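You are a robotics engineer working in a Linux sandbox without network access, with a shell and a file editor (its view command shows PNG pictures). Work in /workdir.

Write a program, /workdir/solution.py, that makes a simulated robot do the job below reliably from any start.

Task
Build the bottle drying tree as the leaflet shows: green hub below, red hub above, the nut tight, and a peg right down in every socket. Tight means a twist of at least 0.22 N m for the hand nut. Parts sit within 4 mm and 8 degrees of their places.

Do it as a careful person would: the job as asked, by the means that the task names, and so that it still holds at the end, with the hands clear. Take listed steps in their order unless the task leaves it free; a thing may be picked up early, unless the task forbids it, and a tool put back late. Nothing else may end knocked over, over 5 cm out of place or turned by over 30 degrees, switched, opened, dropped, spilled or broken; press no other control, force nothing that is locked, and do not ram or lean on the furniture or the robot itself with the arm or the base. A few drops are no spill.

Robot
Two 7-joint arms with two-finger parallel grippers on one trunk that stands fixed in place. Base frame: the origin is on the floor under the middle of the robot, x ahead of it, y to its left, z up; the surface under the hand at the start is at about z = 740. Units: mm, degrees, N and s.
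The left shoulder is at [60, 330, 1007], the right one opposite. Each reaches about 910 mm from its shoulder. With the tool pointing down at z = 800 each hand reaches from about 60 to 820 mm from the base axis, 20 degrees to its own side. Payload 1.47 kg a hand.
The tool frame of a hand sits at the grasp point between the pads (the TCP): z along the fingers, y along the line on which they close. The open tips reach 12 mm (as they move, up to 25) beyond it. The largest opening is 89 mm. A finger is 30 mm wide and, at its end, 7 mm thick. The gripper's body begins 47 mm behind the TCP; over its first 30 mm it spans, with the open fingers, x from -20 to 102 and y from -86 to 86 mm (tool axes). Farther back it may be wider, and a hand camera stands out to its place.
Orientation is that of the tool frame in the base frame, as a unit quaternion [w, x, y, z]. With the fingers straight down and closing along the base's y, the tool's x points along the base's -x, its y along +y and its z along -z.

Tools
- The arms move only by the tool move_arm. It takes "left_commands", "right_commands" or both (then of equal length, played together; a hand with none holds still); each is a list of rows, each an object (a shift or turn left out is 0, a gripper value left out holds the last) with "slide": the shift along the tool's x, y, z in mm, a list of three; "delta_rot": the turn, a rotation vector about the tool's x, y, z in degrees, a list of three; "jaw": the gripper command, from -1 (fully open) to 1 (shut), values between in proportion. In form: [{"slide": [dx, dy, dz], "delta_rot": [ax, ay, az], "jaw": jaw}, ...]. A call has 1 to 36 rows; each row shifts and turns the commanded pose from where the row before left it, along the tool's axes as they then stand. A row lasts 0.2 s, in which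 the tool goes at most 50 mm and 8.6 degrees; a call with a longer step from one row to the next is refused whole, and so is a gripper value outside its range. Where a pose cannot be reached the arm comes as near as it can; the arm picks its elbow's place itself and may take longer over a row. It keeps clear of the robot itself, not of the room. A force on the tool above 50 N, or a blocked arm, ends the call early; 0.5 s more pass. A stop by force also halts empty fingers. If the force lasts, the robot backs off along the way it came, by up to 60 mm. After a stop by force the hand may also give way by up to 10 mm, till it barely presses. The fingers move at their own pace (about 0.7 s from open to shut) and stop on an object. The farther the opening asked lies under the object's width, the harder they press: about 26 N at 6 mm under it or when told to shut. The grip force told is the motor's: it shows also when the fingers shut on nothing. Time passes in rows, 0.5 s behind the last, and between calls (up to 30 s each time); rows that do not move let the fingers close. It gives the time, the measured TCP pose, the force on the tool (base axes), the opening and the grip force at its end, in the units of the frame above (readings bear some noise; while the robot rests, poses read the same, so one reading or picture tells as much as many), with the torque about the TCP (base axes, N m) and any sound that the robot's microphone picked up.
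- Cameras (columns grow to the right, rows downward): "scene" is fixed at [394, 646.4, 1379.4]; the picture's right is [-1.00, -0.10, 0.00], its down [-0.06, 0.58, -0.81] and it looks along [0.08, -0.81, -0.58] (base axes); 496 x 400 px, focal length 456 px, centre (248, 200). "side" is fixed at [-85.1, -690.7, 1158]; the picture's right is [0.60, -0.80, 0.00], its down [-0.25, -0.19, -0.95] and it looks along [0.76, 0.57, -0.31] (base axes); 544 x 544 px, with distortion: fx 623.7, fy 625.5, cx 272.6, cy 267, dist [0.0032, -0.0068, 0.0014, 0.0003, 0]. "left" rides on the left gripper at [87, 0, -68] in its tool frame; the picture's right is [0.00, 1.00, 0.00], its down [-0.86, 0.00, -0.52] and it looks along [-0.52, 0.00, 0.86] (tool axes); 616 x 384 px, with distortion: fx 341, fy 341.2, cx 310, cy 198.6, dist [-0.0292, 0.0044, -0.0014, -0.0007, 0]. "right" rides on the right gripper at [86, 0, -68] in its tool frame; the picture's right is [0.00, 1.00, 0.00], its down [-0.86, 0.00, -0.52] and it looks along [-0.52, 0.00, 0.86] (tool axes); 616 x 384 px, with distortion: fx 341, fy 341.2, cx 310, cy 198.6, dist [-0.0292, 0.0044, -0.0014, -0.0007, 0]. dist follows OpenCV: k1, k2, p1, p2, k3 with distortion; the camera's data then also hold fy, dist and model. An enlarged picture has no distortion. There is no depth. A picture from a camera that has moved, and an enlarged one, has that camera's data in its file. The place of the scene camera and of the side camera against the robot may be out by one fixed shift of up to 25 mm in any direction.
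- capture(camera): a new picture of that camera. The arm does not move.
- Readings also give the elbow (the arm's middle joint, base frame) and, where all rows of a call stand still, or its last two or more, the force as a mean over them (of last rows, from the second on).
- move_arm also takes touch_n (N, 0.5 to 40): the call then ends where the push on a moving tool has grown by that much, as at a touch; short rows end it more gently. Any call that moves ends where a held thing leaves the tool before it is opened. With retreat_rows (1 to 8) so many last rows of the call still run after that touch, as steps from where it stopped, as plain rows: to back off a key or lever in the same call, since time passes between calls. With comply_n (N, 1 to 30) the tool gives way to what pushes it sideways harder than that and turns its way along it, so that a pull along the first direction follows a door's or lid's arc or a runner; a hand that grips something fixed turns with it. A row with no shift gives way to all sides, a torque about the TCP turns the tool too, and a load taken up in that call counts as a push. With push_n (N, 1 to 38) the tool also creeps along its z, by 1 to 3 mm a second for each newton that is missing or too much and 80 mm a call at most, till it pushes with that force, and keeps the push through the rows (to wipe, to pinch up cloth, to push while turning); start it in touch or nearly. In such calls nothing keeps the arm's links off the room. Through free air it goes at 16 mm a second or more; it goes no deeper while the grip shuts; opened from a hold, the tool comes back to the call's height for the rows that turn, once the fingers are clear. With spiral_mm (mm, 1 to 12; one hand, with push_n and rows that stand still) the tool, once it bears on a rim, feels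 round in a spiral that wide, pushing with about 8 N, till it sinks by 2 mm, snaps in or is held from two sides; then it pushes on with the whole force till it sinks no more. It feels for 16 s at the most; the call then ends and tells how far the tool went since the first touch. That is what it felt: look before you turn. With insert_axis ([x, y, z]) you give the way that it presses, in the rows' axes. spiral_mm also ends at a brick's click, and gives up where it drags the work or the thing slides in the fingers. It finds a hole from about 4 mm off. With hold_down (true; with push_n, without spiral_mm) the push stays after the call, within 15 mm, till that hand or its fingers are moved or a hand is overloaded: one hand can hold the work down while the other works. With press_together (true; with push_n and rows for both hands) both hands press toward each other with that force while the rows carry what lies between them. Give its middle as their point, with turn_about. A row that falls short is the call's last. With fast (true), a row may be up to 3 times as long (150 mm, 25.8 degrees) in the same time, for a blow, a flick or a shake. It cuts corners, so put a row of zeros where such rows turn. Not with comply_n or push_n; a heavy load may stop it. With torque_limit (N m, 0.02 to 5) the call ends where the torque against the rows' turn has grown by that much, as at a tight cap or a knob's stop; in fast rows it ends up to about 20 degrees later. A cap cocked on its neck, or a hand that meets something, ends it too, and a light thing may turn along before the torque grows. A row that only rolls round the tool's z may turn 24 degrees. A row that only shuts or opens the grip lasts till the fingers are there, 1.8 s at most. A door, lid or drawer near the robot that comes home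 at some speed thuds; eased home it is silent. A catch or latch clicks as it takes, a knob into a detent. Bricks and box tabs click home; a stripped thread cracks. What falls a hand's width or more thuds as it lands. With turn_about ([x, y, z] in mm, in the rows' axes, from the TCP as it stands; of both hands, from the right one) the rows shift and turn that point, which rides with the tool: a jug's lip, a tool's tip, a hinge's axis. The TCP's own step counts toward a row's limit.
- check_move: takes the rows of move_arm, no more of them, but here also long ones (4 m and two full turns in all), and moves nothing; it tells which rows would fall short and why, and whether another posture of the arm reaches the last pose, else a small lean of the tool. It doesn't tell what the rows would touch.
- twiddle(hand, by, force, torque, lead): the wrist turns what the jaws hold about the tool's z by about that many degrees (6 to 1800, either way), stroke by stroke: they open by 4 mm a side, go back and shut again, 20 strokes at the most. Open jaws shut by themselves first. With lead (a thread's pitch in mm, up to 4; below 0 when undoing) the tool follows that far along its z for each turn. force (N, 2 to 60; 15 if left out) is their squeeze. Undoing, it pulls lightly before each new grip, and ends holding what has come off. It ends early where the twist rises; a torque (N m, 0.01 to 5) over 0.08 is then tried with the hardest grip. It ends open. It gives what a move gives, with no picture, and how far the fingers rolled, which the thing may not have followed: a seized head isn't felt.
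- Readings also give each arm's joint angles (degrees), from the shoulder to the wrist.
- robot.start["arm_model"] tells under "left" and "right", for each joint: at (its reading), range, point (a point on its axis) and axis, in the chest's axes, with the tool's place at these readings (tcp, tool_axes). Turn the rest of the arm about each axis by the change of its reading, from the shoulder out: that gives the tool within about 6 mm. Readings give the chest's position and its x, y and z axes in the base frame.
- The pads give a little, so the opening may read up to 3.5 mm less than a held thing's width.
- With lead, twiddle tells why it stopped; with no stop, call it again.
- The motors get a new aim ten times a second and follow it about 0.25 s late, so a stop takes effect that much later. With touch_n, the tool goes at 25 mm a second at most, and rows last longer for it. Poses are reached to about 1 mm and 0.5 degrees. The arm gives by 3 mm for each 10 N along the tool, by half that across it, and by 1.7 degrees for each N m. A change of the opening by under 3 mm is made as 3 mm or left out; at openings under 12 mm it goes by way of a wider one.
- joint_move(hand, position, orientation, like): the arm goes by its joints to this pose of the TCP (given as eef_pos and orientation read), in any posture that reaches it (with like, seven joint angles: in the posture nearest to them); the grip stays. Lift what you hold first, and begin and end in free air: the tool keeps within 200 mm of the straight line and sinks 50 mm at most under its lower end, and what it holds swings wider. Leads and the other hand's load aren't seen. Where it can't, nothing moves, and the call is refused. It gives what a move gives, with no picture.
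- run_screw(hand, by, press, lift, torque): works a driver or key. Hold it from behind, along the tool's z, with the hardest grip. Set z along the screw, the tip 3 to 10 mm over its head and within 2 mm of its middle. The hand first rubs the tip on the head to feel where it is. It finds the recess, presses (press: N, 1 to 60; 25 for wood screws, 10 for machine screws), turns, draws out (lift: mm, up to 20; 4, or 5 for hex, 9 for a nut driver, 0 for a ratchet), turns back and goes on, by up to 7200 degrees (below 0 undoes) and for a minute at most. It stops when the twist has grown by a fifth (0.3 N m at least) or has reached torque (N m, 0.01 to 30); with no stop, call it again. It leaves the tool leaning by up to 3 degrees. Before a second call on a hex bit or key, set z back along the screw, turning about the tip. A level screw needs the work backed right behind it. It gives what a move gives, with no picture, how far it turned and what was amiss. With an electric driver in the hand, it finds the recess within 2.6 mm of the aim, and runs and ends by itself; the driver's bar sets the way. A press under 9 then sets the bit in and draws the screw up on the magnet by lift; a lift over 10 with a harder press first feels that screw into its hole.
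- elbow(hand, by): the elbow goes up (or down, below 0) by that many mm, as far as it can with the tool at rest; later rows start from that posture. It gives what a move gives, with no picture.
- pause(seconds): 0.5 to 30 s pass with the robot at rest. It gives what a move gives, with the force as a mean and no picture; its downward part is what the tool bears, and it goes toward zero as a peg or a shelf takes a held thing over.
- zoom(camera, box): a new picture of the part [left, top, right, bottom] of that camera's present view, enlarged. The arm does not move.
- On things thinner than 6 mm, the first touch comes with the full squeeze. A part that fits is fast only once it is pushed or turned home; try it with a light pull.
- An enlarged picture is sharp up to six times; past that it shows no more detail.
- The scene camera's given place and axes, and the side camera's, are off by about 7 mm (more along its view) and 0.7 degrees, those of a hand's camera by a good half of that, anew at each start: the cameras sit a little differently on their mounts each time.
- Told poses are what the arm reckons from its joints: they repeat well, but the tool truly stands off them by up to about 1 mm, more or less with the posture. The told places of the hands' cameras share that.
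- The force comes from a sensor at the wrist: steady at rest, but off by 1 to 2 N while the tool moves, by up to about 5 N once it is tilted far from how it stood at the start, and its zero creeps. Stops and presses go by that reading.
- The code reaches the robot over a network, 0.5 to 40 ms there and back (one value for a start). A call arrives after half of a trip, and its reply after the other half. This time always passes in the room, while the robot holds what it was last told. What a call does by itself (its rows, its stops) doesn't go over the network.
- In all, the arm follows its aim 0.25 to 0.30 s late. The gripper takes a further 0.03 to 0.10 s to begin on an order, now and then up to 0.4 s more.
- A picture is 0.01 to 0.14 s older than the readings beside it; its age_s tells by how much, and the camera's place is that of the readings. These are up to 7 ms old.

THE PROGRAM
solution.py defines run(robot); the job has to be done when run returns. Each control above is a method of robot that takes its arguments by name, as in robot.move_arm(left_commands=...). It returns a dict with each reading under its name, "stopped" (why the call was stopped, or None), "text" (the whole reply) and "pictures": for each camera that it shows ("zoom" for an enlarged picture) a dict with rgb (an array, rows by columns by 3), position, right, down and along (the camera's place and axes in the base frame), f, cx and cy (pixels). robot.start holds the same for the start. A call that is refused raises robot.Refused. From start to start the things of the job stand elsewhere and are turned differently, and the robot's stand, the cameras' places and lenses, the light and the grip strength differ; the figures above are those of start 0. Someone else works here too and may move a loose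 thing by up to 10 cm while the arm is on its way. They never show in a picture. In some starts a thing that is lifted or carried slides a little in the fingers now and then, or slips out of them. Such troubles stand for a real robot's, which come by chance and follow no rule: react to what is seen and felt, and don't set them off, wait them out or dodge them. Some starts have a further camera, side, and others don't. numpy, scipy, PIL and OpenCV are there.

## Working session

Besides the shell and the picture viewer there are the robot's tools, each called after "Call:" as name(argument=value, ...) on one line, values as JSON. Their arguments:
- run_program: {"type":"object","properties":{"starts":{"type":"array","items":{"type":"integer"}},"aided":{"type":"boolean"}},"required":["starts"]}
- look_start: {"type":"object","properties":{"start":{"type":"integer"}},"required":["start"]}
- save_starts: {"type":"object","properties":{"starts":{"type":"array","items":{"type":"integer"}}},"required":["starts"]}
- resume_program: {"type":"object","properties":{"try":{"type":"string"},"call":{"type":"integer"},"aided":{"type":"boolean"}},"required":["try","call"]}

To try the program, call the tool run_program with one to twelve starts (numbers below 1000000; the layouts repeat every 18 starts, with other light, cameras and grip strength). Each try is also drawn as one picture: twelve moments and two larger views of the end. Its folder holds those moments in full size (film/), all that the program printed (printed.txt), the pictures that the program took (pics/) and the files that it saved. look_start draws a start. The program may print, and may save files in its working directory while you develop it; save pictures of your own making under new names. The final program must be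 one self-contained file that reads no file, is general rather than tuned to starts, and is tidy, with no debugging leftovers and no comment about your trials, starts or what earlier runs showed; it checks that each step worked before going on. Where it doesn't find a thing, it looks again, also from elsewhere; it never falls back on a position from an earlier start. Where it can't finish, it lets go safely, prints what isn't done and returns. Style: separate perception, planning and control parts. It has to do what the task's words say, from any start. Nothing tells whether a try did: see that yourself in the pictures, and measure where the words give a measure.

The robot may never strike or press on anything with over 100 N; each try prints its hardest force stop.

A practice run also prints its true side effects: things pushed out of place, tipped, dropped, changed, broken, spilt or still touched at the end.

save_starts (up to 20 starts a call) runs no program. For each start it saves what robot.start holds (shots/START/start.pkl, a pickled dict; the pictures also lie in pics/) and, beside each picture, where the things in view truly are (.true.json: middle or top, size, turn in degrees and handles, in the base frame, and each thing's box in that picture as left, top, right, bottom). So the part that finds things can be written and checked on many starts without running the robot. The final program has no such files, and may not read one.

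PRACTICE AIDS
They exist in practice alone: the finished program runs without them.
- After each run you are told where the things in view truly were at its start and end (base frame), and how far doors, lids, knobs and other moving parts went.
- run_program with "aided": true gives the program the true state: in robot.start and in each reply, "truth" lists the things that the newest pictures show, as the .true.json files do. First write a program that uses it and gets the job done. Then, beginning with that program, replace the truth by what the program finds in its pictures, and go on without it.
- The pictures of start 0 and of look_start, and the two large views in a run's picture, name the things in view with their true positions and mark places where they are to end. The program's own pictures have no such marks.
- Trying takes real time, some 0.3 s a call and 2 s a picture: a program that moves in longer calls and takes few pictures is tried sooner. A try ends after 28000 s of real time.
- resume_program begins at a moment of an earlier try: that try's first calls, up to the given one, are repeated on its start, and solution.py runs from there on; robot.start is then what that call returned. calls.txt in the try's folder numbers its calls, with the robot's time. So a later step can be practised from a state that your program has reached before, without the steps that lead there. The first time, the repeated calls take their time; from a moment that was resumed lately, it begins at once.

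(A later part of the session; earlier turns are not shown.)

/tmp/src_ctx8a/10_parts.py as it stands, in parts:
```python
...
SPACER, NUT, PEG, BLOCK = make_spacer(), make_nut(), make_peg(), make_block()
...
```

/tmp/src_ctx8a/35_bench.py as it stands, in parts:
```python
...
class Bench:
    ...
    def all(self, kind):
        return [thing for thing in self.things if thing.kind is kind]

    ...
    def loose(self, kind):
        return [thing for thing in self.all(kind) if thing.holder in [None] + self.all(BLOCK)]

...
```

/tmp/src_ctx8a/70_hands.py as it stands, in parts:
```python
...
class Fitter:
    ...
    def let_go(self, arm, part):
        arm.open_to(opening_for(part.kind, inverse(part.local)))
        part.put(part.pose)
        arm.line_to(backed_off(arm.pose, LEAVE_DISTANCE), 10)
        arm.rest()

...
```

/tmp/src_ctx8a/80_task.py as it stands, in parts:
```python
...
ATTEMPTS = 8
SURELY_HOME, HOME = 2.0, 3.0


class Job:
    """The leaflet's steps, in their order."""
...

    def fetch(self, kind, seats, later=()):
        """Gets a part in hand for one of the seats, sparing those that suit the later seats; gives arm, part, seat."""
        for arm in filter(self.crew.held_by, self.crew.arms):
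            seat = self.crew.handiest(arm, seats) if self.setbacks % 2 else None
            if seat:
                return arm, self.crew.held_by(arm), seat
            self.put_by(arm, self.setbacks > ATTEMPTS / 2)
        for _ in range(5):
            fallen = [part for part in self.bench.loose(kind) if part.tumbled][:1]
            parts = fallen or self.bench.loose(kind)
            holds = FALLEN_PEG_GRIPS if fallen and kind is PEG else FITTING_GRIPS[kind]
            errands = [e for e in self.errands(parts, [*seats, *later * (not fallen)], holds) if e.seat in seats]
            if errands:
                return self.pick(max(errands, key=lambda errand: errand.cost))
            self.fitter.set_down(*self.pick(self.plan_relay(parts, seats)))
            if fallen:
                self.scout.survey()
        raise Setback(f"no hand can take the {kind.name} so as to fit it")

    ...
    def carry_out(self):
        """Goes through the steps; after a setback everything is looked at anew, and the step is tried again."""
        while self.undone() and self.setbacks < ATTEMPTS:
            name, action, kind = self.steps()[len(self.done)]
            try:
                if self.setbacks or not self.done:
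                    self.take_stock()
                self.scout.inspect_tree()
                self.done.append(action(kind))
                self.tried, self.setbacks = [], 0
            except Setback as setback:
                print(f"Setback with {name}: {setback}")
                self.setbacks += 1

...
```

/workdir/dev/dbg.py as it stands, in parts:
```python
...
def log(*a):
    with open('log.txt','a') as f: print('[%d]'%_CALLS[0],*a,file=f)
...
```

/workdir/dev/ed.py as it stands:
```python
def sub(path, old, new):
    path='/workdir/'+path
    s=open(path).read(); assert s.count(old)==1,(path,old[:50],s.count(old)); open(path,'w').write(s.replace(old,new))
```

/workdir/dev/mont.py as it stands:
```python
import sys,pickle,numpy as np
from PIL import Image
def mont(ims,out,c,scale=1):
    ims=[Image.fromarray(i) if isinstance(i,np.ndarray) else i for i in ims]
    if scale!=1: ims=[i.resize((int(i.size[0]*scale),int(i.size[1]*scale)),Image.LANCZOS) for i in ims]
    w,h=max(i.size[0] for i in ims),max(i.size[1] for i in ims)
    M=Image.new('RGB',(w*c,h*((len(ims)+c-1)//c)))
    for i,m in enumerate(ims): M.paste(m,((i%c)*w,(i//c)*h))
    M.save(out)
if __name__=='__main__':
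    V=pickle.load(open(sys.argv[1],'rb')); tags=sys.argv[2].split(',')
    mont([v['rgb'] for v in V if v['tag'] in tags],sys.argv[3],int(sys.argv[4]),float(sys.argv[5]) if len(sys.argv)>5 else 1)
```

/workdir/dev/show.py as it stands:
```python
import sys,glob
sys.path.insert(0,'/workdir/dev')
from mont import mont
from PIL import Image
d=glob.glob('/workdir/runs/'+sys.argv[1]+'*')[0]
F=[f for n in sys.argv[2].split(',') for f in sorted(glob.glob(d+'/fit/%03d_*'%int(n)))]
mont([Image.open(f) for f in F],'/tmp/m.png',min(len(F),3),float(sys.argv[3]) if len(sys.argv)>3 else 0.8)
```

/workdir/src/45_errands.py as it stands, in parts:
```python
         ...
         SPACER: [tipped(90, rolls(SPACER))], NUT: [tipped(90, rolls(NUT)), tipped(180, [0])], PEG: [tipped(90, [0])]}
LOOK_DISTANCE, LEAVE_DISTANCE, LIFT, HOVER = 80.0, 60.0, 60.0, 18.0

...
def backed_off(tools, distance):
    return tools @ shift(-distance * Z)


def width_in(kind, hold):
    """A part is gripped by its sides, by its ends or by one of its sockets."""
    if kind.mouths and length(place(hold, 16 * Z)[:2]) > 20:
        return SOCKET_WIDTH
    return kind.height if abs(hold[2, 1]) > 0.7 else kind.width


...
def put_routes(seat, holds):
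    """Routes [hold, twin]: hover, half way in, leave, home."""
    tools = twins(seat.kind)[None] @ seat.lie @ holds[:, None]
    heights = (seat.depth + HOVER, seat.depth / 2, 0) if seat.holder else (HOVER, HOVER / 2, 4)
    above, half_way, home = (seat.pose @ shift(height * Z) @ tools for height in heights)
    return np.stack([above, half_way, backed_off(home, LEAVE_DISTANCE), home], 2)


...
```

```bash
cd /workdir/dev && python3 - <<'E'
from ed import sub
sub('src/45_errands.py','LOOK_DISTANCE, LEAVE_DISTANCE, LIFT, HOVER = 80.0, 60.0, 60.0, 18.0','LOOK_DISTANCE, LIFT, HOVER = 80.0, 60.0, 18.0')
sub('src/45_errands.py','''def width_in(kind, hold):''','''def clear_of(kind, tools):
    """Where the hand goes after letting go of a part."""
    return backed_off(tools, 36 if kind is NUT else 60)


def width_in(kind, hold):''')
sub('src/45_errands.py','backed_off(home, LEAVE_DISTANCE)','clear_of(seat.kind, home)')
sub('src/70_hands.py','backed_off(arm.pose, LEAVE_DISTANCE)','clear_of(part.kind, arm.pose)')
E
cat mock2.py; cat e9.py; cat mkresume.py; grep -n "regain\|SETBACK" ../runs/022_start60/log.txt | tail -9 | cut -c1-150;  grep "tumbled" ../runs/022_start60/log.txt | tail -2
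```

```text
"""Dry run of taking up fallen parts: recorded poses, turned about the dish, in other layouts."""
from mock import *
import mock,io,contextlib
mock.PRESS=False
C=pickle.load(open('/workdir/data/fallen.pkl','rb'))
def trial(i,rep):
    rng=np.random.default_rng([i,rep]); name,rel=C[i]; kind=next(k for k in FITTING_GRIPS if k.name==name)
    while True:
        s=int(rng.integers(18)); r=Mock(s); job=Job(r); job.take_stock(); b=job.bench; dish=b.one(DISH)
        pose=dish.pose@spin(Z,rng.uniform(0,360))@rel; part=b.all(kind)[0]
        if b.inset(pose[:3,3])>60 and (distances(part.balls(pose)[:,:3],b.balls([part,dish,b.one(POST)]))>15).all(): break
    for k in (GREEN_HUB,SPACER,RED_HUB,NUT):
        if k is kind: break
        p=b.one(k); p.local,p.holder=b.seat_on_post(k).local,dish; job.done.append(p)
    if kind is PEG:
        for p,seat in zip(b.all(PEG)[1:rng.integers(8)+1],b.seats_for_pegs(b.one(GREEN_HUB))+b.seats_for_pegs(b.one(RED_HUB))):
            p.local,p.holder=seat.local,seat.holder; job.done.append(p)
    b.regain(part,pose); PICKS.clear(); t=time.process_time(); m=part.middle; _,action,k=job.steps()[len(job.done)]
    try:
        with contextlib.redirect_stdout(sys.stdout if os.environ.get("V") else io.StringIO()): action(k)
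        res='ok'
    except Setback as e: res='FAIL '+str(e)
    print(i,rep,name,'L%d'%s,'r %.0f az %.0f z %.0f tilt %.0f'%(length((m-dish.pose[:3,3])[:2]),np.degrees(np.arctan2(*(m-dish.pose[:3,3])[1::-1])),m[2]-740,angle_between(pose[:3,2],Z)),'cpu %.0f'%(time.process_time()-t),*PICKS,res,flush=True)
if __name__=='__main__':
    for rep in map(int,sys.argv[1].split(',')):
        for i in map(int,sys.argv[2].split(',')) if len(sys.argv)>2 else range(len(C)): trial(i,rep)

# injected drops
ATTEMPTS=5
_R=[None]; _TODO={}
def _drop(arm,part):
    log('INJECT drop',_name(part)); arm.open_to(arm.opening+16); arm.rest(); arm.shut(); raise Setback('injected drop of the '+part.kind.name)
def _next(part): return part and _TODO.get(part.kind) and _JOB[0].setbacks==0 and _TODO[part.kind][0]
_sw=Arm.swing_to
def _swing(self,joints):
    part=_JOB[0].crew.held_by(self)
    if _next(part)=='way':
        _TODO[part.kind].pop(0); _sw(self,self.joints+(joints-self.joints)*_R[0].uniform(0.2,0.9)); _drop(self,part)
    _sw(self,joints)
Arm.swing_to=_swing
_tb2=Scout.take_bearings
def _tb3(self,arm,part,landmark=None):
    mode=_next(part)
    if mode=='hover':
        _TODO[part.kind].pop(0); arm.feel_to(self.crew.leeway(arm)[_R[0].integers(2)]); _drop(arm,part)
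    if mode=='slide':
        _TODO[part.kind].pop(0); g=guess_held(part.kind,part.local,1,1); log('INJECT slide, truly',six(part.local)); part.local=g.after(np.array([0,4,-17,_R[0].choice([-14,14]),0,0.]))
    return _tb2(self,arm,part,landmark)
Scout.take_bearings=_tb3
_steps=Job.steps
Job.steps=lambda self:_steps(self)[:7]
_run2=run
def run(robot):
    _R[0]=np.random.default_rng(int(abs(robot.start['left_eef_pos'][1])*10+robot.start['pictures']['left']['f']*100))
    for k in (GREEN_HUB,SPACER,RED_HUB,NUT): _TODO[k]=[_R[0].choice(['way','hover'])]
    _TODO[PEG]=['slide','way','hover']
    _run2(robot)
"""mkresume.py RUN CALL: writes resume.py, which defines revive(robot) -> Job in the state of that setback."""
from rec import *
import base64
st=[s for s in stream(sys.argv[1],'states.pkl') if s['call']==int(sys.argv[2])][-1]
open('/workdir/dev/resume.py','w').write('''
import base64
_ST=pickle.loads(base64.b64decode(%r))
def revive(robot):
    def init(self,link,side):
        a=_ST['arms'][side]; self.link,self.side=link,side
        self.kinematics=Kinematics.__new__(Kinematics); self.kinematics.__dict__.update(a['kin']); self.mount=a['mount']
        self.rest(); self.lens=View(link.call("capture",camera=side)["pictures"][side],self.mount)
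    Arm.__init__=init
    job=Job(robot); arms={a.side:a for a in job.crew.arms}
    T=[Thing(next(k for k in _KINDS if k.name==n),l) for n,l,h,a in _ST['things']]
    for t,(n,l,h,a) in zip(T,_ST['things']): t.holder=arms[h] if isinstance(h,str) else None if h is None else T[h]; t.astray=a
    job.bench.things,job.bench.outline=T,_ST['outline']; job.done=[T[i] for i in _ST['done']]; job.scout.calibrated=set(job.crew.arms)
    return job
'''%base64.b64encode(pickle.dumps(st)))
416:[1469] SETBACK injected drop of the peg
443:[1543] > regain  peg[620. 159. 833.] [ 762.49 -172.32  746.22  110.45  -22.55 -109.11]
449:[1564] SETBACK no hand can get at the peg
461:[1605] > regain  peg[ 762. -172.  746.] [ 762.6  -172.32  745.51  124.23    4.33 -124.31]
467:[1625] SETBACK no hand can get at the peg
480:[1667] > regain  peg[ 763. -172.  746.] [ 762.5  -172.42  744.88   79.25  -59.29  -74.18]
486:[1687] SETBACK no hand can get at the peg
498:[1728] > regain  peg[ 763. -172.  746.] [ 762.65 -172.59  745.72  124.54    4.27 -124.03]
504:[1747] SETBACK no hand can get at the peg
[1719]    tumbled 224 peg sup 0.95 at [ 641.93 -181.08  751.85] yaw -78.8 op 88.3 axis [ 1.    0.08 -0.03]
[1728]    tumbled 225 peg sup 0.96 at [ 762.65 -172.59  745.72] yaw -74.0 op 88.3 axis [-1.   -0.09 -0.  ]
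```

```bash
cd /workdir/dev && python3 show.py 022_start60 225 0.5; nohup env OMP_NUM_THREADS=1 python3 mock2.py 11,12 > /tmp/m2a.txt 2>&1 &
```

```text
(no output)
```

View /tmp/m.png

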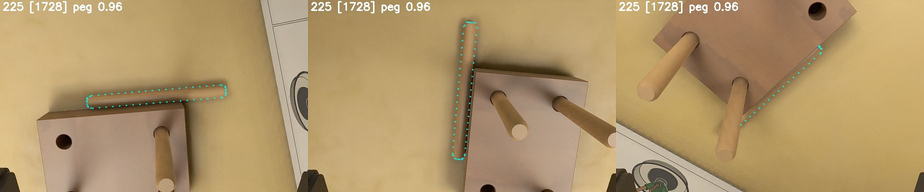

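```bash
cd /workdir/dev && python3 - <<'E'
from ed import sub
sub('src/80_task.py','''            fallen = [part for part in self.bench.loose(kind) if part.tumbled][:1]
            parts = fallen or self.bench.loose(kind)
''','''            parts = self.candidates(kind)
            fallen = parts[0].tumbled
''')
sub('src/80_task.py','''    def fetch(self, kind, seats, later=()):''','''    def candidates(self, kind):
        """The parts to choose from. A fallen one comes first, unless that has failed too often."""
        fallen = [part for part in self.bench.loose(kind) if part.tumbled]
        standing = [part for part in self.bench.loose(kind) if not part.tumbled]
        return standing if standing and (not fallen or self.setbacks >= ATTEMPTS / 2) else fallen[:1]

    def fetch(self, kind, seats, later=()):''')
E
sleep 560; wc -l /tmp/m2a.txt; grep FAIL /tmp/m2a.txt | cut -c1-140
```

```text
76 /tmp/m2a.txt
3 12 nut L6 r 72 az 0 z 21 tilt 179 cpu 4 FAIL no hand can get at the nut
7 12 peg L16 r 305 az 20 z 6 tilt 90 cpu 2 FAIL no hand can get at the peg
```

```bash
cd /workdir/dev && python3 - <<'E'
from ed import sub
sub('src/80_task.py','''SURELY_HOME, HOME = 2.0, 3.0
''','''SURELY_HOME, HOME = 2.0, 3.0
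# A picture that shows nothing of use can make the arithmetic fail; that calls for another look, too.
MISHAPS = (Setback, ValueError, IndexError, cv2.error)
''')
sub('src/80_task.py','''            except Setback as setback:
                print(f"Setback with''','''            except MISHAPS as setback:
                print(f"Setback with''')
sub('src/80_task.py','''            except Setback as setback:
                print(f"Setback on''','''            except MISHAPS as setback:
                print(f"Setback on''')
E
cd /workdir && cat > dev/lint.py <<'E'
import ast,re,glob,collections
s=''.join(open(f).read() for f in sorted(glob.glob('/workdir/src/*.py')))
for i,l in enumerate(s.split('\n')):
    if len(l)>120 or l!=l.rstrip(): print('long/trailing',i+1,len(l),l.strip()[:60])
t=ast.parse(s); used=collections.Counter()
for n in ast.walk(t):
    if isinstance(n,ast.Name) and isinstance(n.ctx,ast.Load): used[n.id]+=1
    if isinstance(n,ast.Attribute) and isinstance(n.ctx,ast.Load): used[n.attr]+=1
for n in ast.walk(t):
    name=n.name if isinstance(n,(ast.FunctionDef,ast.ClassDef)) else n.id if isinstance(n,ast.Name) and isinstance(n.ctx,ast.Store) else n.attr if isinstance(n,ast.Attribute) and isinstance(n.ctx,ast.Store) else (n.asname or n.name) if isinstance(n,ast.alias) else None
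    if name and not used[name] and not name.startswith('_'): print('unused',name)
    if isinstance(n,ast.FunctionDef):
        loads={m.id for m in ast.walk(n) if isinstance(m,ast.Name) and isinstance(m.ctx,ast.Load)}
        for v in [a.arg for a in n.args.args]+[m.id for m in ast.walk(n) if isinstance(m,ast.Name) and isinstance(m.ctx,ast.Store)]:
            if v not in loads and v not in('self','_'): print('unused local',n.name,v)
        if n.end_lineno-n.lineno>30: print('long function',n.name,n.end_lineno-n.lineno)
E
python3 dev/lint.py; dev/build.sh dbg.py
```

```text
long function joint_paths 37
unused run
2242 solution.py
```

Call:
run_program(starts=[200,201,202,203,204,205,206,207,208,209,210,211])

```text
start 200: the program ran to its end; ended at 1976 s after 1372 calls; force stops 0; side effects: none; picture: runs/025_start200/film.png
truly, at the start (base frame, mm): drip dish middle [619.0, 53.0, 844.0], turned -80.0 degrees; green hub middle [443.0, 202.0, 770.0], turned -20.0 degrees; red hub middle [519.0, -156.0, 770.0], turned -98.0 degrees; spacer middle [653.0, 360.0, 760.0], turned -88.0 degrees; drying peg middle [424.0, 369.0, 805.0], turned -60.0 degrees; drying peg middle [493.0, 410.0, 805.0], turned -60.0 degrees; drying peg middle [450.0, 326.0, 805.0], turned -60.0 degrees; drying peg middle [518.0, 367.0, 805.0], turned -60.0 degrees; drying peg middle [526.0, -268.0, 805.0], turned -82.0 degrees; drying peg middle [605.0, -256.0, 805.0], turned -82.0 degrees; drying peg middle [533.0, -317.0, 805.0], turned -82.0 degrees; drying peg middle [612.0, -306.0, 805.0], turned -82.0 degrees; hand nut middle [777.0, -139.0, 751.0], turned -145.0 degrees; peg block middle [471.0, 368.0, 755.0], turned -60.0 degrees; peg block middle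 [569.0, -287.0, 755.0], turned -82.0 degrees
truly, at the end (base frame, mm): drip dish middle [619.0, 53.0, 844.0], turned -80.0 degrees; green hub middle [619.0, 52.0, 804.0], turned -80.0 degrees; red hub middle [619.0, 53.0, 904.0], turned -80.0 degrees; spacer middle [619.0, 53.0, 854.0], turned -169.0 degrees; drying peg middle [569.0, 87.0, 833.0], turned -84.0 degrees; drying peg middle [678.0, 63.0, 933.0], turned 11.0 degrees; drying peg middle [653.0, 102.0, 834.0], turned 7.0 degrees; drying peg middle [561.0, 42.0, 935.0], turned 38.0 degrees; drying peg middle [629.0, -7.0, 933.0], turned -127.0 degrees; drying peg middle [608.0, 112.0, 933.0], turned -108.0 degrees; drying peg middle [585.0, 3.0, 834.0], turned -173.0 degrees; drying peg middle [668.0, 18.0, 834.0], turned -166.0 degrees; hand nut middle [619.0, 53.0, 945.0], turned 159.0 degrees; peg block middle [471.0, 368.0, 755.0], turned -60.0 degrees
Setback with the green hub on the post: the red hub is not where it was
The nut took a twist of 0.32 N m.
Setback with peg 2 in the red hub: the right arm was stopped: stopped (right hand): the held thing left the tool; the commanded pose is now the measured one
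The drying tree is built.

start 201: the program ran to its end; ended at 1852 s after 1368 calls; force stops 0; side effects: none; picture: runs/025_start201/film.png
truly, at the start (base frame, mm): drip dish middle [600.0, 21.0, 844.0], turned -91.0 degrees; green hub middle [438.0, 209.0, 770.0], turned -49.0 degrees; red hub middle [530.0, -159.0, 770.0], turned -3.0 degrees; spacer middle [730.0, 233.0, 760.0], turned -165.0 degrees; drying peg middle [488.0, 360.0, 805.0], turned -103.0 degrees; drying peg middle [566.0, 343.0, 805.0], turned -103.0 degrees; drying peg middle [477.0, 312.0, 805.0], turned -103.0 degrees; drying peg middle [556.0, 294.0, 805.0], turned -103.0 degrees; drying peg middle [586.0, -307.0, 805.0], turned -99.0 degrees; drying peg middle [665.0, -320.0, 805.0], turned -99.0 degrees; drying peg middle [578.0, -356.0, 805.0], turned -99.0 degrees; drying peg middle [657.0, -369.0, 805.0], turned -99.0 degrees; hand nut middle [667.0, -131.0, 751.0], turned -11.0 degrees; peg block middle [522.0, 327.0, 755.0], turned -103.0 degrees; peg block middle [621.0, -338.0, 755.0], turned -99.0 degrees
truly, at the end (base frame, mm): drip dish middle [600.0, 21.0, 844.0], turned -91.0 degrees; green hub middle [600.0, 22.0, 804.0], turned 89.0 degrees; red hub middle [600.0, 21.0, 904.0], turned 87.0 degrees; spacer middle [600.0, 21.0, 854.0], turned -93.0 degrees; drying peg middle [604.0, 81.0, 934.0], turned -120.0 degrees; drying peg middle [659.0, 18.0, 934.0], turned -29.0 degrees; drying peg middle [559.0, 65.0, 834.0], turned -57.0 degrees; drying peg middle [643.0, 64.0, 833.0], turned 18.0 degrees; drying peg middle [557.0, -20.0, 834.0], turned 141.0 degrees; drying peg middle [540.0, 25.0, 934.0], turned -29.0 degrees; drying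 peg middle [643.0, -21.0, 833.0], turned 134.0 degrees; drying peg middle [597.0, -39.0, 933.0], turned -94.0 degrees; hand nut middle [600.0, 21.0, 945.0], turned -20.0 degrees; peg block middle [522.0, 327.0, 755.0], turned -102.0 degrees
Setback with the spacer on the post: the spacer is not where it was
The nut took a twist of 0.30 N m.
The drying tree is built.

start 202: the program ran to its end; ended at 1848 s after 1342 calls; force stops 0; side effects: none; picture: runs/025_start202/film.png
truly, at the start (base frame, mm): drip dish middle [651.0, 77.0, 844.0], turned 1.0 degrees; green hub middle [468.0, 130.0, 770.0], turned 17.0 degrees; red hub middle [562.0, -161.0, 770.0], turned 3.0 degrees; spacer middle [587.0, 248.0, 760.0], turned 103.0 degrees; drying peg middle [576.0, 379.0, 805.0], turned -95.0 degrees; drying peg middle [656.0, 372.0, 805.0], turned -95.0 degrees; drying peg middle [571.0, 329.0, 805.0], turned -95.0 degrees; drying peg middle [651.0, 322.0, 805.0], turned -95.0 degrees; drying peg middle [615.0, -256.0, 805.0], turned -75.0 degrees; drying peg middle [692.0, -236.0, 805.0], turned -75.0 degrees; drying peg middle [627.0, -305.0, 805.0], turned -75.0 degrees; drying peg middle [705.0, -285.0, 805.0], turned -75.0 degrees; hand nut middle [656.0, -92.0, 751.0], turned 123.0 degrees; peg block middle [613.0, 351.0, 755.0], turned -95.0 degrees
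truly, at the end (base frame, mm): drip dish middle [652.0, 77.0, 844.0], turned 1.0 degrees; green hub middle [652.0, 77.0, 804.0], turned -179.0 degrees; red hub middle [652.0, 77.0, 904.0], turned -180.0 degrees; spacer middle [652.0, 77.0, 854.0], turned 88.0 degrees; drying peg middle [711.0, 78.0, 934.0], turned -26.0 degrees; drying peg middle [608.0, 119.0, 834.0], turned 136.0 degrees; drying peg middle [652.0, 138.0, 933.0], turned -63.0 degrees; drying peg middle [693.0, 121.0, 834.0], turned -20.0 degrees; drying peg middle [610.0, 34.0, 833.0], turned 178.0 degrees; drying peg middle [591.0, 77.0, 933.0], turned -26.0 degrees; drying peg middle [651.0, 17.0, 934.0], turned -73.0 degrees; drying peg middle [695.0, 36.0, 833.0], turned -93.0 degrees; hand nut middle [652.0, 77.0, 945.0], turned 154.0 degrees
The nut took a twist of 0.29 N m.
The drying tree is built.

start 203: the program ran to its end; ended at 1799 s after 1335 calls; force stops 0; side effects: none; picture: runs/025_start203/film.png
truly, at the start (base frame, mm): drip dish middle [595.0, -83.0, 844.0], turned 31.0 degrees; green hub middle [393.0, 35.0, 770.0], turned -40.0 degrees; red hub middle [474.0, -302.0, 770.0], turned 76.0 degrees; spacer middle [443.0, 212.0, 760.0], turned 66.0 degrees; drying peg middle [580.0, 189.0, 805.0], turned -99.0 degrees; drying peg middle [659.0, 177.0, 805.0], turned -99.0 degrees; drying peg middle [572.0, 140.0, 805.0], turned -99.0 degrees; drying peg middle [651.0, 127.0, 805.0], turned -99.0 degrees; drying peg middle [552.0, -473.0, 805.0], turned -110.0 degrees; drying peg middle [628.0, -501.0, 805.0], turned -110.0 degrees; drying peg middle [535.0, -520.0, 805.0], turned -110.0 degrees; drying peg middle [611.0, -548.0, 805.0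], turned -110.0 degrees; hand nut middle [581.0, -334.0, 751.0], turned 119.0 degrees; peg block middle [615.0, 158.0, 755.0], turned -99.0 degrees
truly, at the end (base frame, mm): drip dish middle [595.0, -83.0, 844.0], turned 31.0 degrees; green hub middle [595.0, -82.0, 804.0], turned -60.0 degrees; red hub middle [595.0, -83.0, 904.0], turned -152.0 degrees; spacer middle [595.0, -83.0, 854.0], turned -152.0 degrees; drying peg middle [648.0, -53.0, 933.0], turned 125.0 degrees; drying peg middle [566.0, -30.0, 933.0], turned 70.0 degrees; drying peg middle [610.0, -24.0, 834.0], turned -56.0 degrees; drying peg middle [537.0, -67.0, 833.0], turned 165.0 degrees; drying peg middle [542.0, -111.0, 933.0], turned 141.0 degrees; drying peg middle [653.0, -99.0, 833.0], turned 51.0 degrees; drying peg middle [580.0, -141.0, 833.0], turned -153.0 degrees; drying peg middle [623.0, -136.0, 933.0], turned -130.0 degrees; hand nut middle [595.0, -83.0, 945.0], turned 122.0 degrees
Setback with the green hub on the post: the red hub is not where it was
The nut took a twist of 0.34 N m.
The drying tree is built.

start 204: the program ran to its end; ended at 1697 s after 1212 calls; force stops 0; side effects: none; picture: runs/025_start204/film.png
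truly, at the start (base frame, mm): drip dish middle [579.0, 158.0, 844.0], turned -167.0 degrees; green hub middle [427.0, 350.0, 770.0], turned -157.0 degrees; red hub middle [551.0, -102.0, 770.0], turned 72.0 degrees; spacer middle [435.0, 440.0, 760.0], turned -56.0 degrees; drying peg middle [615.0, 438.0, 805.0], turned -67.0 degrees; drying peg middle [689.0, 469.0, 805.0], turned -67.0 degrees; drying peg middle [635.0, 392.0, 805.0], turned -67.0 degrees; drying peg middle [709.0, 423.0, 805.0], turned -67.0 degrees; drying peg middle [627.0, -212.0, 805.0], turned -85.0 degrees; drying peg middle [707.0, -205.0, 805.0], turned -85.0 degrees; drying peg middle [632.0, -262.0, 805.0], turned -85.0 degrees; drying peg middle [711.0, -255.0, 805.0], turned -85.0 degrees; hand nut middle [641.0, 2.0, 751.0], turned 44.0 degrees; peg block middle [662.0, 430.0, 755.0], turned -67.0 degrees; peg block middle [669.0, -233.0, 755.0], turned -85.0 degrees
truly, at the end (base frame, mm): drip dish middle [579.0, 158.0, 844.0], turned -167.0 degrees; green hub middle [579.0, 158.0, 804.0], turned 13.0 degrees; red hub middle [579.0, 158.0, 904.0], turned 103.0 degrees; spacer middle [578.0, 158.0, 854.0], turned -167.0 degrees; drying peg middle [527.0, 189.0, 834.0], turned 17.0 degrees; drying peg middle [610.0, 210.0, 833.0], turned -54.0 degrees; drying peg middle [639.0, 171.0, 933.0], turned 127.0 degrees; drying peg middle [565.0, 216.0, 934.0], turned -76.0 degrees; drying peg middle [520.0, 144.0, 934.0], turned -54.0 degrees; drying peg middle [630.0, 126.0, 833.0], turned -138.0 degrees; drying peg middle [547.0, 106.0, 833.0], turned -171.0 degrees; drying peg middle [593.0, 98.0, 933.0], turned -50.0 degrees; hand nut middle [579.0, 158.0, 945.0], turned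 46.0 degrees
The nut took a twist of 0.31 N m.
The drying tree is built.

start 205: the program ran to its end; ended at 1839 s after 1396 calls; force stops 0; side effects: none; picture: runs/025_start205/film.png
truly, at the start (base frame, mm): drip dish middle [381.0, 20.0, 844.0], turned 88.0 degrees; green hub middle [422.0, 256.0, 770.0], turned -131.0 degrees; red hub middle [434.0, -247.0, 770.0], turned -156.0 degrees; spacer middle [608.0, -24.0, 760.0], turned 108.0 degrees; drying peg middle [523.0, 252.0, 805.0], turned -79.0 degrees; drying peg middle [602.0, 267.0, 805.0], turned -79.0 degrees; drying peg middle [533.0, 203.0, 805.0], turned -79.0 degrees; drying peg middle [611.0, 218.0, 805.0], turned -79.0 degrees; drying peg middle [469.0, -399.0, 805.0], turned -87.0 degrees; drying peg middle [549.0, -395.0, 805.0], turned -87.0 degrees; drying peg middle [471.0, -449.0, 805.0], turned -87.0 degrees; drying peg middle [551.0, -445.0, 805.0], turned -87.0 degrees; hand nut middle [544.0, -267.0, 751.0], turned 155.0 degrees; peg block middle [510.0, -422.0, 755.0], turned -87.0 degrees; leaflet middle [748.0, -370.0, 873.0], turned -110.0 degrees; peg block middle [567.0, 235.0, 755.0], turned -79.0 degrees
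truly, at the end (base frame, mm): drip dish middle [381.0, 20.0, 844.0], turned 88.0 degrees; green hub middle [381.0, 20.0, 804.0], turned -2.0 degrees; red hub middle [381.0, 20.0, 904.0], turned -94.0 degrees; spacer middle [381.0, 20.0, 854.0], turned 178.0 degrees; drying peg middle [425.0, 61.0, 834.0], turned -55.0 degrees; drying peg middle [337.0, -20.0, 834.0], turned -89.0 degrees; drying peg middle [386.0, 80.0, 933.0], turned 3.0 degrees; drying peg middle [441.0, 15.0, 933.0], turned 25.0 degrees; drying peg middle [377.0, -39.0, 934.0], turned -119.0 degrees; drying peg middle [321.0, 24.0, 934.0], turned 175.0 degrees; drying peg middle [340.0, 65.0, 833.0], turned -74.0 degrees; drying peg middle [422.0, -24.0, 834.0], turned -33.0 degrees; hand nut middle [381.0, 20.0, 945.0], turned 154.0 degrees; peg block middle [510.0, -422.0, 755.0], turned -87.0 degrees
The nut took a twist of 0.33 N m.
Setback with peg 1 in the red hub: the peg met nothing, so it is not in the socket
The drying tree is built.

start 206: the program ran to its end; ended at 2073 s after 1576 calls; force stops 0; side effects: none; picture: runs/025_start206/film.png
truly, at the start (base frame, mm): drip dish middle [439.0, 192.0, 844.0], turned 100.0 degrees; green hub middle [296.0, 438.0, 770.0], turned 102.0 degrees; red hub middle [437.0, -47.0, 770.0], turned -77.0 degrees; spacer middle [530.0, 386.0, 760.0], turned 11.0 degrees; drying peg middle [467.0, 567.0, 805.0], turned -84.0 degrees; drying peg middle [546.0, 576.0, 805.0], turned -84.0 degrees; drying peg middle [472.0, 517.0, 805.0], turned -84.0 degrees; drying peg middle [552.0, 526.0, 805.0], turned -84.0 degrees; drying peg middle [509.0, -137.0, 805.0], turned -87.0 degrees; drying peg middle [589.0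, -133.0, 805.0], turned -87.0 degrees; drying peg middle [512.0, -187.0, 805.0], turned -87.0 degrees; drying peg middle [591.0, -182.0, 805.0], turned -87.0 degrees; hand nut middle [591.0, 55.0, 751.0], turned 161.0 degrees; peg block middle [550.0, -160.0, 755.0], turned -87.0 degrees; peg block middle [509.0, 546.0, 755.0], turned -84.0 degrees; leaflet middle [829.0, 103.0, 873.0], turned -91.0 degrees
truly, at the end (base frame, mm): drip dish middle [439.0, 192.0, 844.0], turned 100.0 degrees; green hub middle [439.0, 192.0, 804.0], turned 11.0 degrees; red hub middle [440.0, 192.0, 904.0], turned 9.0 degrees; spacer middle [440.0, 192.0, 854.0], turned 10.0 degrees; drying peg middle [405.0, 142.0, 833.0], turned -123.0 degrees; drying peg middle [473.0, 241.0, 834.0], turned -72.0 degrees; drying peg middle [430.0, 251.0, 934.0], turned -26.0 degrees; drying peg middle [499.0, 201.0, 933.0], turned -40.0 degrees; drying peg middle [389.0, 225.0, 834.0], turned 97.0 degrees; drying peg middle [489.0, 158.0, 833.0], turned -132.0 degrees; drying peg middle [380.0, 182.0, 934.0], turned 153.0 degrees; drying peg middle [449.0, 132.0, 933.0], turned -130.0 degrees; hand nut middle [439.0, 192.0, 945.0], turned 167.0 degrees; peg block middle [509.0, 546.0, 755.0], turned -84.0 degrees
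The nut took a twist of 0.27 N m.
The drying tree is built.

start 207: the program ran to its end; ended at 2226 s after 1615 calls; force stops 0; side effects: none; picture: runs/025_start207/film.png
truly, at the start (base frame, mm): drip dish middle [639.0, 80.0, 844.0], turned -94.0 degrees; green hub middle [421.0, -108.0, 770.0], turned 22.0 degrees; red hub middle [537.0, -300.0, 770.0], turned -16.0 degrees; spacer middle [539.0, 412.0, 760.0], turned -153.0 degrees; drying peg middle [370.0, 250.0, 805.0], turned -59.0 degrees; drying peg middle [439.0, 291.0, 805.0], turned -59.0 degrees; drying peg middle [396.0, 207.0, 805.0], turned -59.0 degrees; drying peg middle [465.0, 248.0, 805.0], turned -59.0 degrees; drying peg middle [604.0, -413.0, 805.0], turned -88.0 degrees; drying peg middle [684.0, -410.0, 805.0], turned -88.0 degrees; drying peg middle [606.0, -463.0, 805.0], turned -88.0 degrees; drying peg middle [686.0, -460.0, 805.0], turned -88.0 degrees; hand nut middle [747.0, -260.0, 751.0], turned 177.0 degrees; peg block middle [417.0, 249.0, 755.0], turned -59.0 degrees
truly, at the end (base frame, mm): drip dish middle [639.0, 79.0, 844.0], turned -94.0 degrees; green hub middle [640.0, 80.0, 804.0], turned -93.0 degrees; red hub middle [639.0, 79.0, 904.0], turned 177.0 degrees; spacer middle [639.0, 79.0, 854.0], turned -94.0 degrees; drying peg middle [685.0, 120.0, 833.0], turned 139.0 degrees; drying peg middle [699.0, 76.0, 934.0], turned 63.0 degrees; drying peg middle [600.0, 125.0, 834.0], turned -49.0 degrees; drying peg middle [643.0, 140.0, 933.0], turned -44.0 degrees; drying peg middle [680.0, 34.0, 833.0], turned -162.0 degrees; drying peg middle [579.0, 82.0, 934.0], turned -2.0 degrees; drying peg middle [595.0, 40.0, 834.0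], turned 172.0 degrees; drying peg middle [636.0, 19.0, 933.0], turned -45.0 degrees; hand nut middle [639.0, 79.0, 945.0], turned -85.0 degrees; peg block middle [417.0, 249.0, 755.0], turned -59.0 degrees
Setback with the spacer on the post: the spacer is not where it was
The nut took a twist of 0.29 N m.
The drying tree is built.

start 208: the program ran to its end; ended at 1574 s after 1172 calls; force stops 0; side effects: none; picture: runs/025_start208/film.png
truly, at the start (base frame, mm): drip dish middle [550.0, -38.0, 844.0], turned -17.0 degrees; green hub middle [494.0, 240.0, 770.0], turned 34.0 degrees; red hub middle [369.0, -199.0, 770.0], turned 42.0 degrees; spacer middle [724.0, 379.0, 760.0], turned 132.0 degrees; drying peg middle [515.0, 384.0, 805.0], turned -80.0 degrees; drying peg middle [594.0, 397.0, 805.0], turned -80.0 degrees; drying peg middle [523.0, 334.0, 805.0], turned -80.0 degrees; drying peg middle [602.0, 348.0, 805.0], turned -80.0 degrees; drying peg middle [428.0, -353.0, 805.0], turned -81.0 degrees; drying peg middle [507.0, -340.0, 805.0], turned -81.0 degrees; drying peg middle [436.0, -402.0, 805.0], turned -81.0 degrees; drying peg middle [515.0, -390.0, 805.0], turned -81.0 degrees; hand nut middle [588.0, -238.0, 751.0], turned -111.0 degrees; peg block middle [558.0, 366.0, 755.0], turned -80.0 degrees; peg block middle [471.0, -371.0, 755.0], turned -81.0 degrees; leaflet middle [776.0, -216.0, 873.0], turned -113.0 degrees
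truly, at the end (base frame, mm): drip dish middle [550.0, -38.0, 844.0], turned -17.0 degrees; green hub middle [550.0, -39.0, 804.0], turned 164.0 degrees; red hub middle [551.0, -39.0, 904.0], turned 73.0 degrees; spacer middle [550.0, -39.0, 854.0], turned 74.0 degrees; drying peg middle [568.0, 19.0, 933.0], turned -81.0 degrees; drying peg middle [493.0, -20.0, 934.0], turned 49.0 degrees; drying peg middle [521.0, 15.0, 833.0], turned 6.0 degrees; drying peg middle [603.0, -10.0, 834.0], turned 3.0 degrees; drying peg middle [579.0, -91.0, 834.0], turned -35.0 degrees; drying peg middle [532.0, -96.0, 933.0], turned -108.0 degrees; drying peg middle [498.0, -67.0, 834.0], turned -38.0 degrees; drying peg middle [607.0, -57.0, 934.0], turned -150.0 degrees; hand nut middle [550.0, -38.0, 945.0], turned -104.0 degrees; peg block middle [471.0, -371.0, 755.0], turned -81.0 degrees; peg block middle [559.0, 366.0, 755.0], turned -80.0 degrees
The nut took a twist of 0.33 N m.
The drying tree is built.

start 209: the program ran to its end; ended at 1664 s after 1217 calls; force stops 0; side effects: none; picture: runs/025_start209/film.png
truly, at the start (base frame, mm): drip dish middle [571.0, -35.0, 844.0], turned -73.0 degrees; green hub middle [395.0, 135.0, 770.0], turned 71.0 degrees; red hub middle [457.0, -322.0, 770.0], turned 80.0 degrees; spacer middle [607.0, 280.0, 760.0], turned -32.0 degrees; drying peg middle [371.0, 287.0, 805.0], turned -57.0 degrees; drying peg middle [438.0, 330.0, 805.0], turned -57.0 degrees; drying peg middle [398.0, 245.0, 805.0], turned -57.0 degrees; drying peg middle [465.0, 288.0, 805.0], turned -57.0 degrees; drying peg middle [570.0, -291.0, 805.0], turned -77.0 degrees; drying peg middle [648.0, -273.0, 805.0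], turned -77.0 degrees; drying peg middle [581.0, -339.0, 805.0], turned -77.0 degrees; drying peg middle [659.0, -322.0, 805.0], turned -77.0 degrees; hand nut middle [710.0, -211.0, 751.0], turned 109.0 degrees; peg block middle [418.0, 287.0, 755.0], turned -57.0 degrees
truly, at the end (base frame, mm): drip dish middle [571.0, -35.0, 844.0], turned -73.0 degrees; green hub middle [571.0, -35.0, 804.0], turned -72.0 degrees; red hub middle [571.0, -35.0, 904.0], turned -164.0 degrees; spacer middle [571.0, -35.0, 854.0], turned 109.0 degrees; drying peg middle [628.0, -18.0, 934.0], turned 113.0 degrees; drying peg middle [513.0, -52.0, 933.0], turned 15.0 degrees; drying peg middle [598.0, 19.0, 833.0], turned -117.0 degrees; drying peg middle [554.0, 23.0, 933.0], turned -48.0 degrees; drying peg middle [624.0, -63.0, 834.0], turned -141.0 degrees; drying peg middle [588.0, -93.0, 933.0], turned -48.0 degrees; drying peg middle [543.0, -89.0, 833.0], turned -167.0 degrees; drying peg middle [517.0, -8.0, 833.0], turned -1.0 degrees; hand nut middle [571.0, -35.0, 945.0], turned 112.0 degrees; peg block middle [418.0, 287.0, 755.0], turned -57.0 degrees
The nut took a twist of 0.32 N m.
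The drying tree is built.

start 210: the program ran to its end; ended at 1892 s after 1410 calls; force stops 0; side effects: none; picture: runs/025_start210/film.png
truly, at the start (base frame, mm): drip dish middle [515.0, -74.0, 844.0], turned -99.0 degrees; green hub middle [437.0, 136.0, 770.0], turned -127.0 degrees; red hub middle [378.0, -252.0, 770.0], turned -142.0 degrees; spacer middle [562.0, 101.0, 760.0], turned -152.0 degrees; drying peg middle [455.0, 278.0, 805.0], turned -62.0 degrees; drying peg middle [526.0, 316.0, 805.0], turned -62.0 degrees; drying peg middle [479.0, 234.0, 805.0], turned -62.0 degrees; drying peg middle [549.0, 272.0, 805.0], turned -62.0 degrees; drying peg middle [387.0, -400.0, 805.0], turned -108.0 degrees; drying peg middle [463.0, -426.0, 805.0], turned -108.0 degrees; drying peg middle [371.0, -448.0, 805.0], turned -108.0 degrees; drying peg middle [447.0, -473.0, 805.0], turned -108.0 degrees; hand nut middle [514.0, -250.0, 751.0], turned -130.0 degrees; peg block middle [417.0, -437.0, 755.0], turned -108.0 degrees; peg block middle [502.0, 275.0, 755.0], turned -62.0 degrees; leaflet middle [645.0, -452.0, 873.0], turned -93.0 degrees
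truly, at the end (base frame, mm): drip dish middle [515.0, -74.0, 844.0], turned -99.0 degrees; green hub middle [515.0, -74.0, 804.0], turned -10.0 degrees; red hub middle [515.0, -74.0, 904.0], turned -99.0 degrees; spacer middle [515.0, -74.0, 854.0], turned -97.0 degrees; drying peg middle [455.0, -65.0, 933.0], turned 0.0 degrees; drying peg middle [525.0, -15.0, 934.0], turned -31.0 degrees; drying peg middle [465.0, -108.0, 833.0], turned -48.0 degrees; drying peg middle [565.0, -39.0, 833.0], turned -13.0 degrees; drying peg middle [507.0, -134.0, 934.0], turned -50.0 degrees; drying peg middle [480.0, -25.0, 833.0], turned -104.0 degrees; drying peg middle [550.0, -123.0, 834.0], turned -6.0 degrees; drying peg middle [574.0, -83.0, 934.0], turned -163.0 degrees; hand nut middle [515.0, -74.0, 945.0], turned 149.0 degrees; peg block middle [417.0, -437.0, 755.0], turned -108.0 degrees; peg block middle [502.0, 275.0, 755.0], turned -62.0 degrees; leaflet middle [645.0, -452.0, 873.0], turned -93.0 degrees
Setback with the green hub on the post: the red hub is not where it was
Setback with the nut tight: stopped in row 6 (right hand): the held thing left the tool; the commanded pose is now the measured one
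Setback with the nut tight: stopped in row 7 (right hand): the held thing left the tool; the commanded pose is now the measured one
The nut took a twist of 0.32 N m.
The drying tree is built.

start 211: the program ran to its end; ended at 2137 s after 1497 calls; force stops 0; side effects: none; picture: runs/025_start211/film.png
truly, at the start (base frame, mm): drip dish middle [598.0, -148.0, 844.0], turned -93.0 degrees; green hub middle [554.0, 98.0, 770.0], turned 165.0 degrees; red hub middle [416.0, -328.0, 770.0], turned 141.0 degrees; spacer middle [604.0, 322.0, 760.0], turned -109.0 degrees; drying peg middle [684.0, 152.0, 805.0], turned -90.0 degrees; drying peg middle [764.0, 153.0, 805.0], turned -90.0 degrees; drying peg middle [684.0, 102.0, 805.0], turned -90.0 degrees; drying peg middle [764.0, 103.0, 805.0], turned -90.0 degrees; drying peg middle [414.0, -502.0, 805.0], turned -65.0 degrees; drying peg middle [487.0, -469.0, 805.0], turned -65.0 degrees; drying peg middle [436.0, -548.0, 805.0], turned -65.0 degrees; drying peg middle [508.0, -514.0, 805.0], turned -65.0 degrees; hand nut middle [581.0, -361.0, 751.0], turned 7.0 degrees; peg block middle [461.0, -508.0, 755.0], turned -65.0 degrees
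truly, at the end (base frame, mm): drip dish middle [598.0, -148.0, 844.0], turned -93.0 degrees; green hub middle [598.0, -148.0, 804.0], turned 86.0 degrees; red hub middle [598.0, -148.0, 904.0], turned -93.0 degrees; spacer middle [598.0, -148.0, 854.0], turned 178.0 degrees; drying peg middle [559.0, -103.0, 833.0], turned 1.0 degrees; drying peg middle [601.0, -88.0, 934.0], turned 93.0 degrees; drying peg middle [659.0, -151.0, 933.0], turned -100.0 degrees; drying peg middle [644.0, -108.0, 833.0], turned -90.0 degrees; drying peg middle [594.0, -208.0, 934.0], turned -44.0 degrees; drying peg middle [553.0, -188.0, 834.0], turned -138.0 degrees; drying peg middle [538.0, -144.0, 934.0], turned -135.0 degrees; drying peg middle [638.0, -193.0, 834.0], turned -140.0 degrees; hand nut middle [598.0, -148.0, 945.0], turned -25.0 degrees; peg block middle [462.0, -508.0, 755.0], turned -65.0 degrees
Setback with the red hub on the post: the red hub is not in the fingers as it was gripped
Setback with the nut tight: the nut is not where it was
The nut took a twist of 0.32 N m.
Setback with peg 2 in the red hub: the left arm was stopped: stopped (left hand): the held thing left the tool; the commanded pose is now the measured one
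The drying tree is built.
```

```bash
cd /workdir && cp -r src /tmp/src_ctx8b; for r in runs/025*20[567]; do echo "== $r"; awk '/> plug_in/{p=1} /feed to -6.0/{printf "felt %s ", $6} /< height_in/&&p{printf "seen %s | ", $4} /< press_home/{printf "PRESS %s | ",$4}' $r/log.txt; echo; done; n=$(grep -n "met nothing" runs/025_start205/log.txt | cut -d: -f1); sed -n "$((n-13)),$((n+1))p" runs/025_start205/log.txt | tr -s ' ' | cut -c1-130; sed -n "$((n+2)),$((n+40))p" runs/025_start205/log.txt | grep "peg\|feed" | head -14| tr -s ' ' | cut -c1-130
```

```text
== runs/025_start205
felt 0.9 seen 0.78 | felt -0.0 seen 0.28 | felt 0.9 seen 0.90 | felt 0.5 seen 0.62 | felt -4.6 seen 0.52 | PRESS 0.92 | felt 0.7 seen 0.61 | felt 0.5 seen 0.16 | felt 0.1 seen 0.79 | 
== runs/025_start206
felt -5.9 seen 1.53 | PRESS 1.51 | felt -10.3 seen 0.83 | PRESS 1.37 | felt -5.8 seen 0.27 | PRESS 1.20 | felt -6.1 seen 1.15 | PRESS 1.68 | felt -6.8 seen 1.15 | PRESS 1.61 | felt -4.0 seen 0.64 | PRESS 0.90 | felt -5.3 seen 3.95 | PRESS 1.09 | felt -2.3 seen 0.94 | PRESS 1.46 | 
== runs/025_start207
felt -3.5 seen 0.54 | PRESS 0.94 | felt 0.7 seen 0.87 | felt -9.6 seen 1.63 | PRESS 1.57 | felt -5.9 seen 0.38 | PRESS 0.60 | felt -0.9 seen 0.91 | felt 0.0 seen 0.54 | felt -6.6 seen 0.31 | PRESS 0.85 | felt -2.1 seen 0.03 | PRESS -0.15 | 
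[923] > inspect red hub[381. 19. 873.]
[931] fit 96 red hub sup 0.86 at [381.37 19.19 873.54] yaw -94.6 op 28.8 d [-0.4 0.54 0.15 -0.01 0. -0.22]
[934] > pick errand(0.95 left peg[612. 218. 745.] tilt 15 to peg[383. 39. 888.]) 60.00
[939] fit 97 peg sup 0.94 at [611.8 217.29 745.14] yaw 40.7 op 29.1 d [-0.79 0.01 0.14 0. -0.4 -0. ]
[942] fit 98 peg sup 0.97 at [611.66 216.71 744.96] yaw 40.7 op 29.1 d [-0.48 -0.35 -0.17 -0.1 0.12 -0. ]
[945] fit 99 peg sup 0.98 at [611.51 216.62 744.75] yaw 40.7 op 29.1 d [-0.18 0.03 -0.21 -0.04 0.18 0. ]
[947] > plug_in left peg[611. 216. 804.] peg[383. 39. 888.]
[950] > take_bearings left peg[385. 69. 921.] red hub[381. 19. 874.]
[958] fit 100 peg sup 0.34 at [-24.4 -1.6 104.32] yaw -180.0 op 11.2 d [-0.77 -0.28 0.23 -0.09 0.39 0. ]
[958] fit 101 peg sup 0.64 at [-36.93 -0.46 111.35] yaw -180.0 op 11.2 d [ -0.65 2.1 -10.58 -7.58 -0.25 0. ]
[958] fit 102 red hub sup 0.91 at [380.8 19. 872.81] yaw -94.2 op 11.2 d [ 0.23 -0.55 -0.72 -0.01 0.01 0.39]
[968] feed to 21.0 -> 20.8 F [0.28 0.19 0.28] off [-0.32 0.25 20.8 -0.04 -0.2 0.16] op 11.2
[991] feed to -8.0 -> -7.4 F [-0.31 0.13 -0.52] off [-0.87 -0.82 -7.41 -0.35 0.21 0.03] op 11.2
[991] SETBACK the peg met nothing, so it is not in the socket
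[994] > survey 
[1022] fit 106 peg sup 0.97 at [-63.86 -0.42 116.16] yaw 180.0 op 88.3 d [ 0.03 -2.48 -16.62 -11.04 -0.02 0. ]
[1035] > plug_in left peg[ 378. 427. 1013.] peg[400. 18. 888.]
[1038] > take_bearings left peg[430. 16. 921.] red hub[381. 20. 874.]
[1046] fit 109 peg sup 0.95 at [-65.18 0.54 116.29] yaw 180.0 op 11.2 d [ 0.31 0.05 -0.83 -0.5 -0.3 0. ]
[1046] fit 110 peg sup 0.96 at [-65.63 0.54 116.89] yaw 180.0 op 11.2 d [ 0.32 -0.13 -1.58 -0.44 -0.3 0. ]
[1058] feed to 21.0 -> 21.1 F [-0.05 -0.15 0.48] off [ 0.42 -0.97 21.14 -0.27 -0.1 0.45] op 11.2
[1062] feed to -8.0 -> 21.1 F [0.14 0.41 0.42] off [ 0.4 -0.84 21.08 -0.27 -0.1 0.45] op 11.2
[1082] feed to 1.0 -> 1.1 F [ 0.05 -0.15 9.83] off [-0.83 -0.52 1.14 -0.33 0.75 0.44] op 11.2
[1095] feed to -6.0 -> -4.6 F [ 0.11 -0.21 -0.08] off [-0.12 0.37 -4.57 -0.15 0.08 0.31] op 11.2
[1095] > let_go left peg[397. 17. 885.]
[1098] > height_in peg[400. 17. 888.] peg[400. 17. 888.]
[1101] fit 112 peg sup 0.79 at [400.55 17.49 888.41] yaw 127.1 op 29.1 d [ 0.13 -0.1 0.52 -0.36 -0.16 -0. ]
[1101] > press_home peg[401. 17. 888.] peg[400. 17. 888.]
[1116] feed to 1.0 -> 1.3 F [-0.01 -0.18 1.86] off [-0.17 -0.06 1.27 0.06 0.11 -0.06] op 0.0
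```

```bash
cd /workdir && python3 - <<'E'
import glob,re
import numpy as np
low=[]
for f in sorted(glob.glob('runs/02[0345]*/log.txt')):
    L=open(f).read().split('\n')
    for i,l in enumerate(L):
        if '> take_bearings' in l:
            F=[re.match(r'\[\d+\]\s+fit (\d+) (.*) sup (\S+).* d \[(.*)\]',x) for x in L[i+1:i+3]]
            if all(F):
                s0,s1=float(F[0].group(3)),float(F[1].group(3)); d=np.array(F[1].group(4).split(),float)
                felt=next((x.split()[5] for x in L[i:i+14] if 'feed to -6.0' in x),'-')
                if s1>1.1*s0 and (abs(d[3])>3 or np.hypot(*d[1:3])>3) or max(s0,s1)<0.7: print(f[5:17],F[1].group(1),F[1].group(2),s0,s1,d[1:4].round(0),felt)
E
```

```text
020_start43/ 117 peg 0.6 0.77 [ 4.  1. -8.] -6.6
020_start43/ 125 peg 0.5 0.5 [  8.  -9. -15.] -
020_start43/ 132 peg 0.48 0.51 [ 2.  2. -1.] -
020_start43/ 134 peg 0.49 0.59 [ 1.  5. -7.] -
020_start45/ 129 peg 0.85 0.96 [ 1. -1.  4.] -
020_start45/ 137 peg 0.8 0.96 [ 2. -1.  4.] -
020_start52/ 144 peg 0.58 0.92 [-0.  6. -2.] -7.6
023_start87/ 92 peg 0.41 0.63 [  6. -25. -17.] -
023_start87/ 111 peg 0.7 0.9 [-0. -0. -3.] 0.6
024_start108 56 nut 0.8 0.95 [-1. -4. -0.] -
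025_start200 70 nut 0.68 0.69 [ 0. -0. -0.] -
025_start205 101 peg 0.34 0.64 [  2. -11.  -8.] -
025_start211 48 red hub 0.59 0.59 [ 0. -0. -0.] -
```

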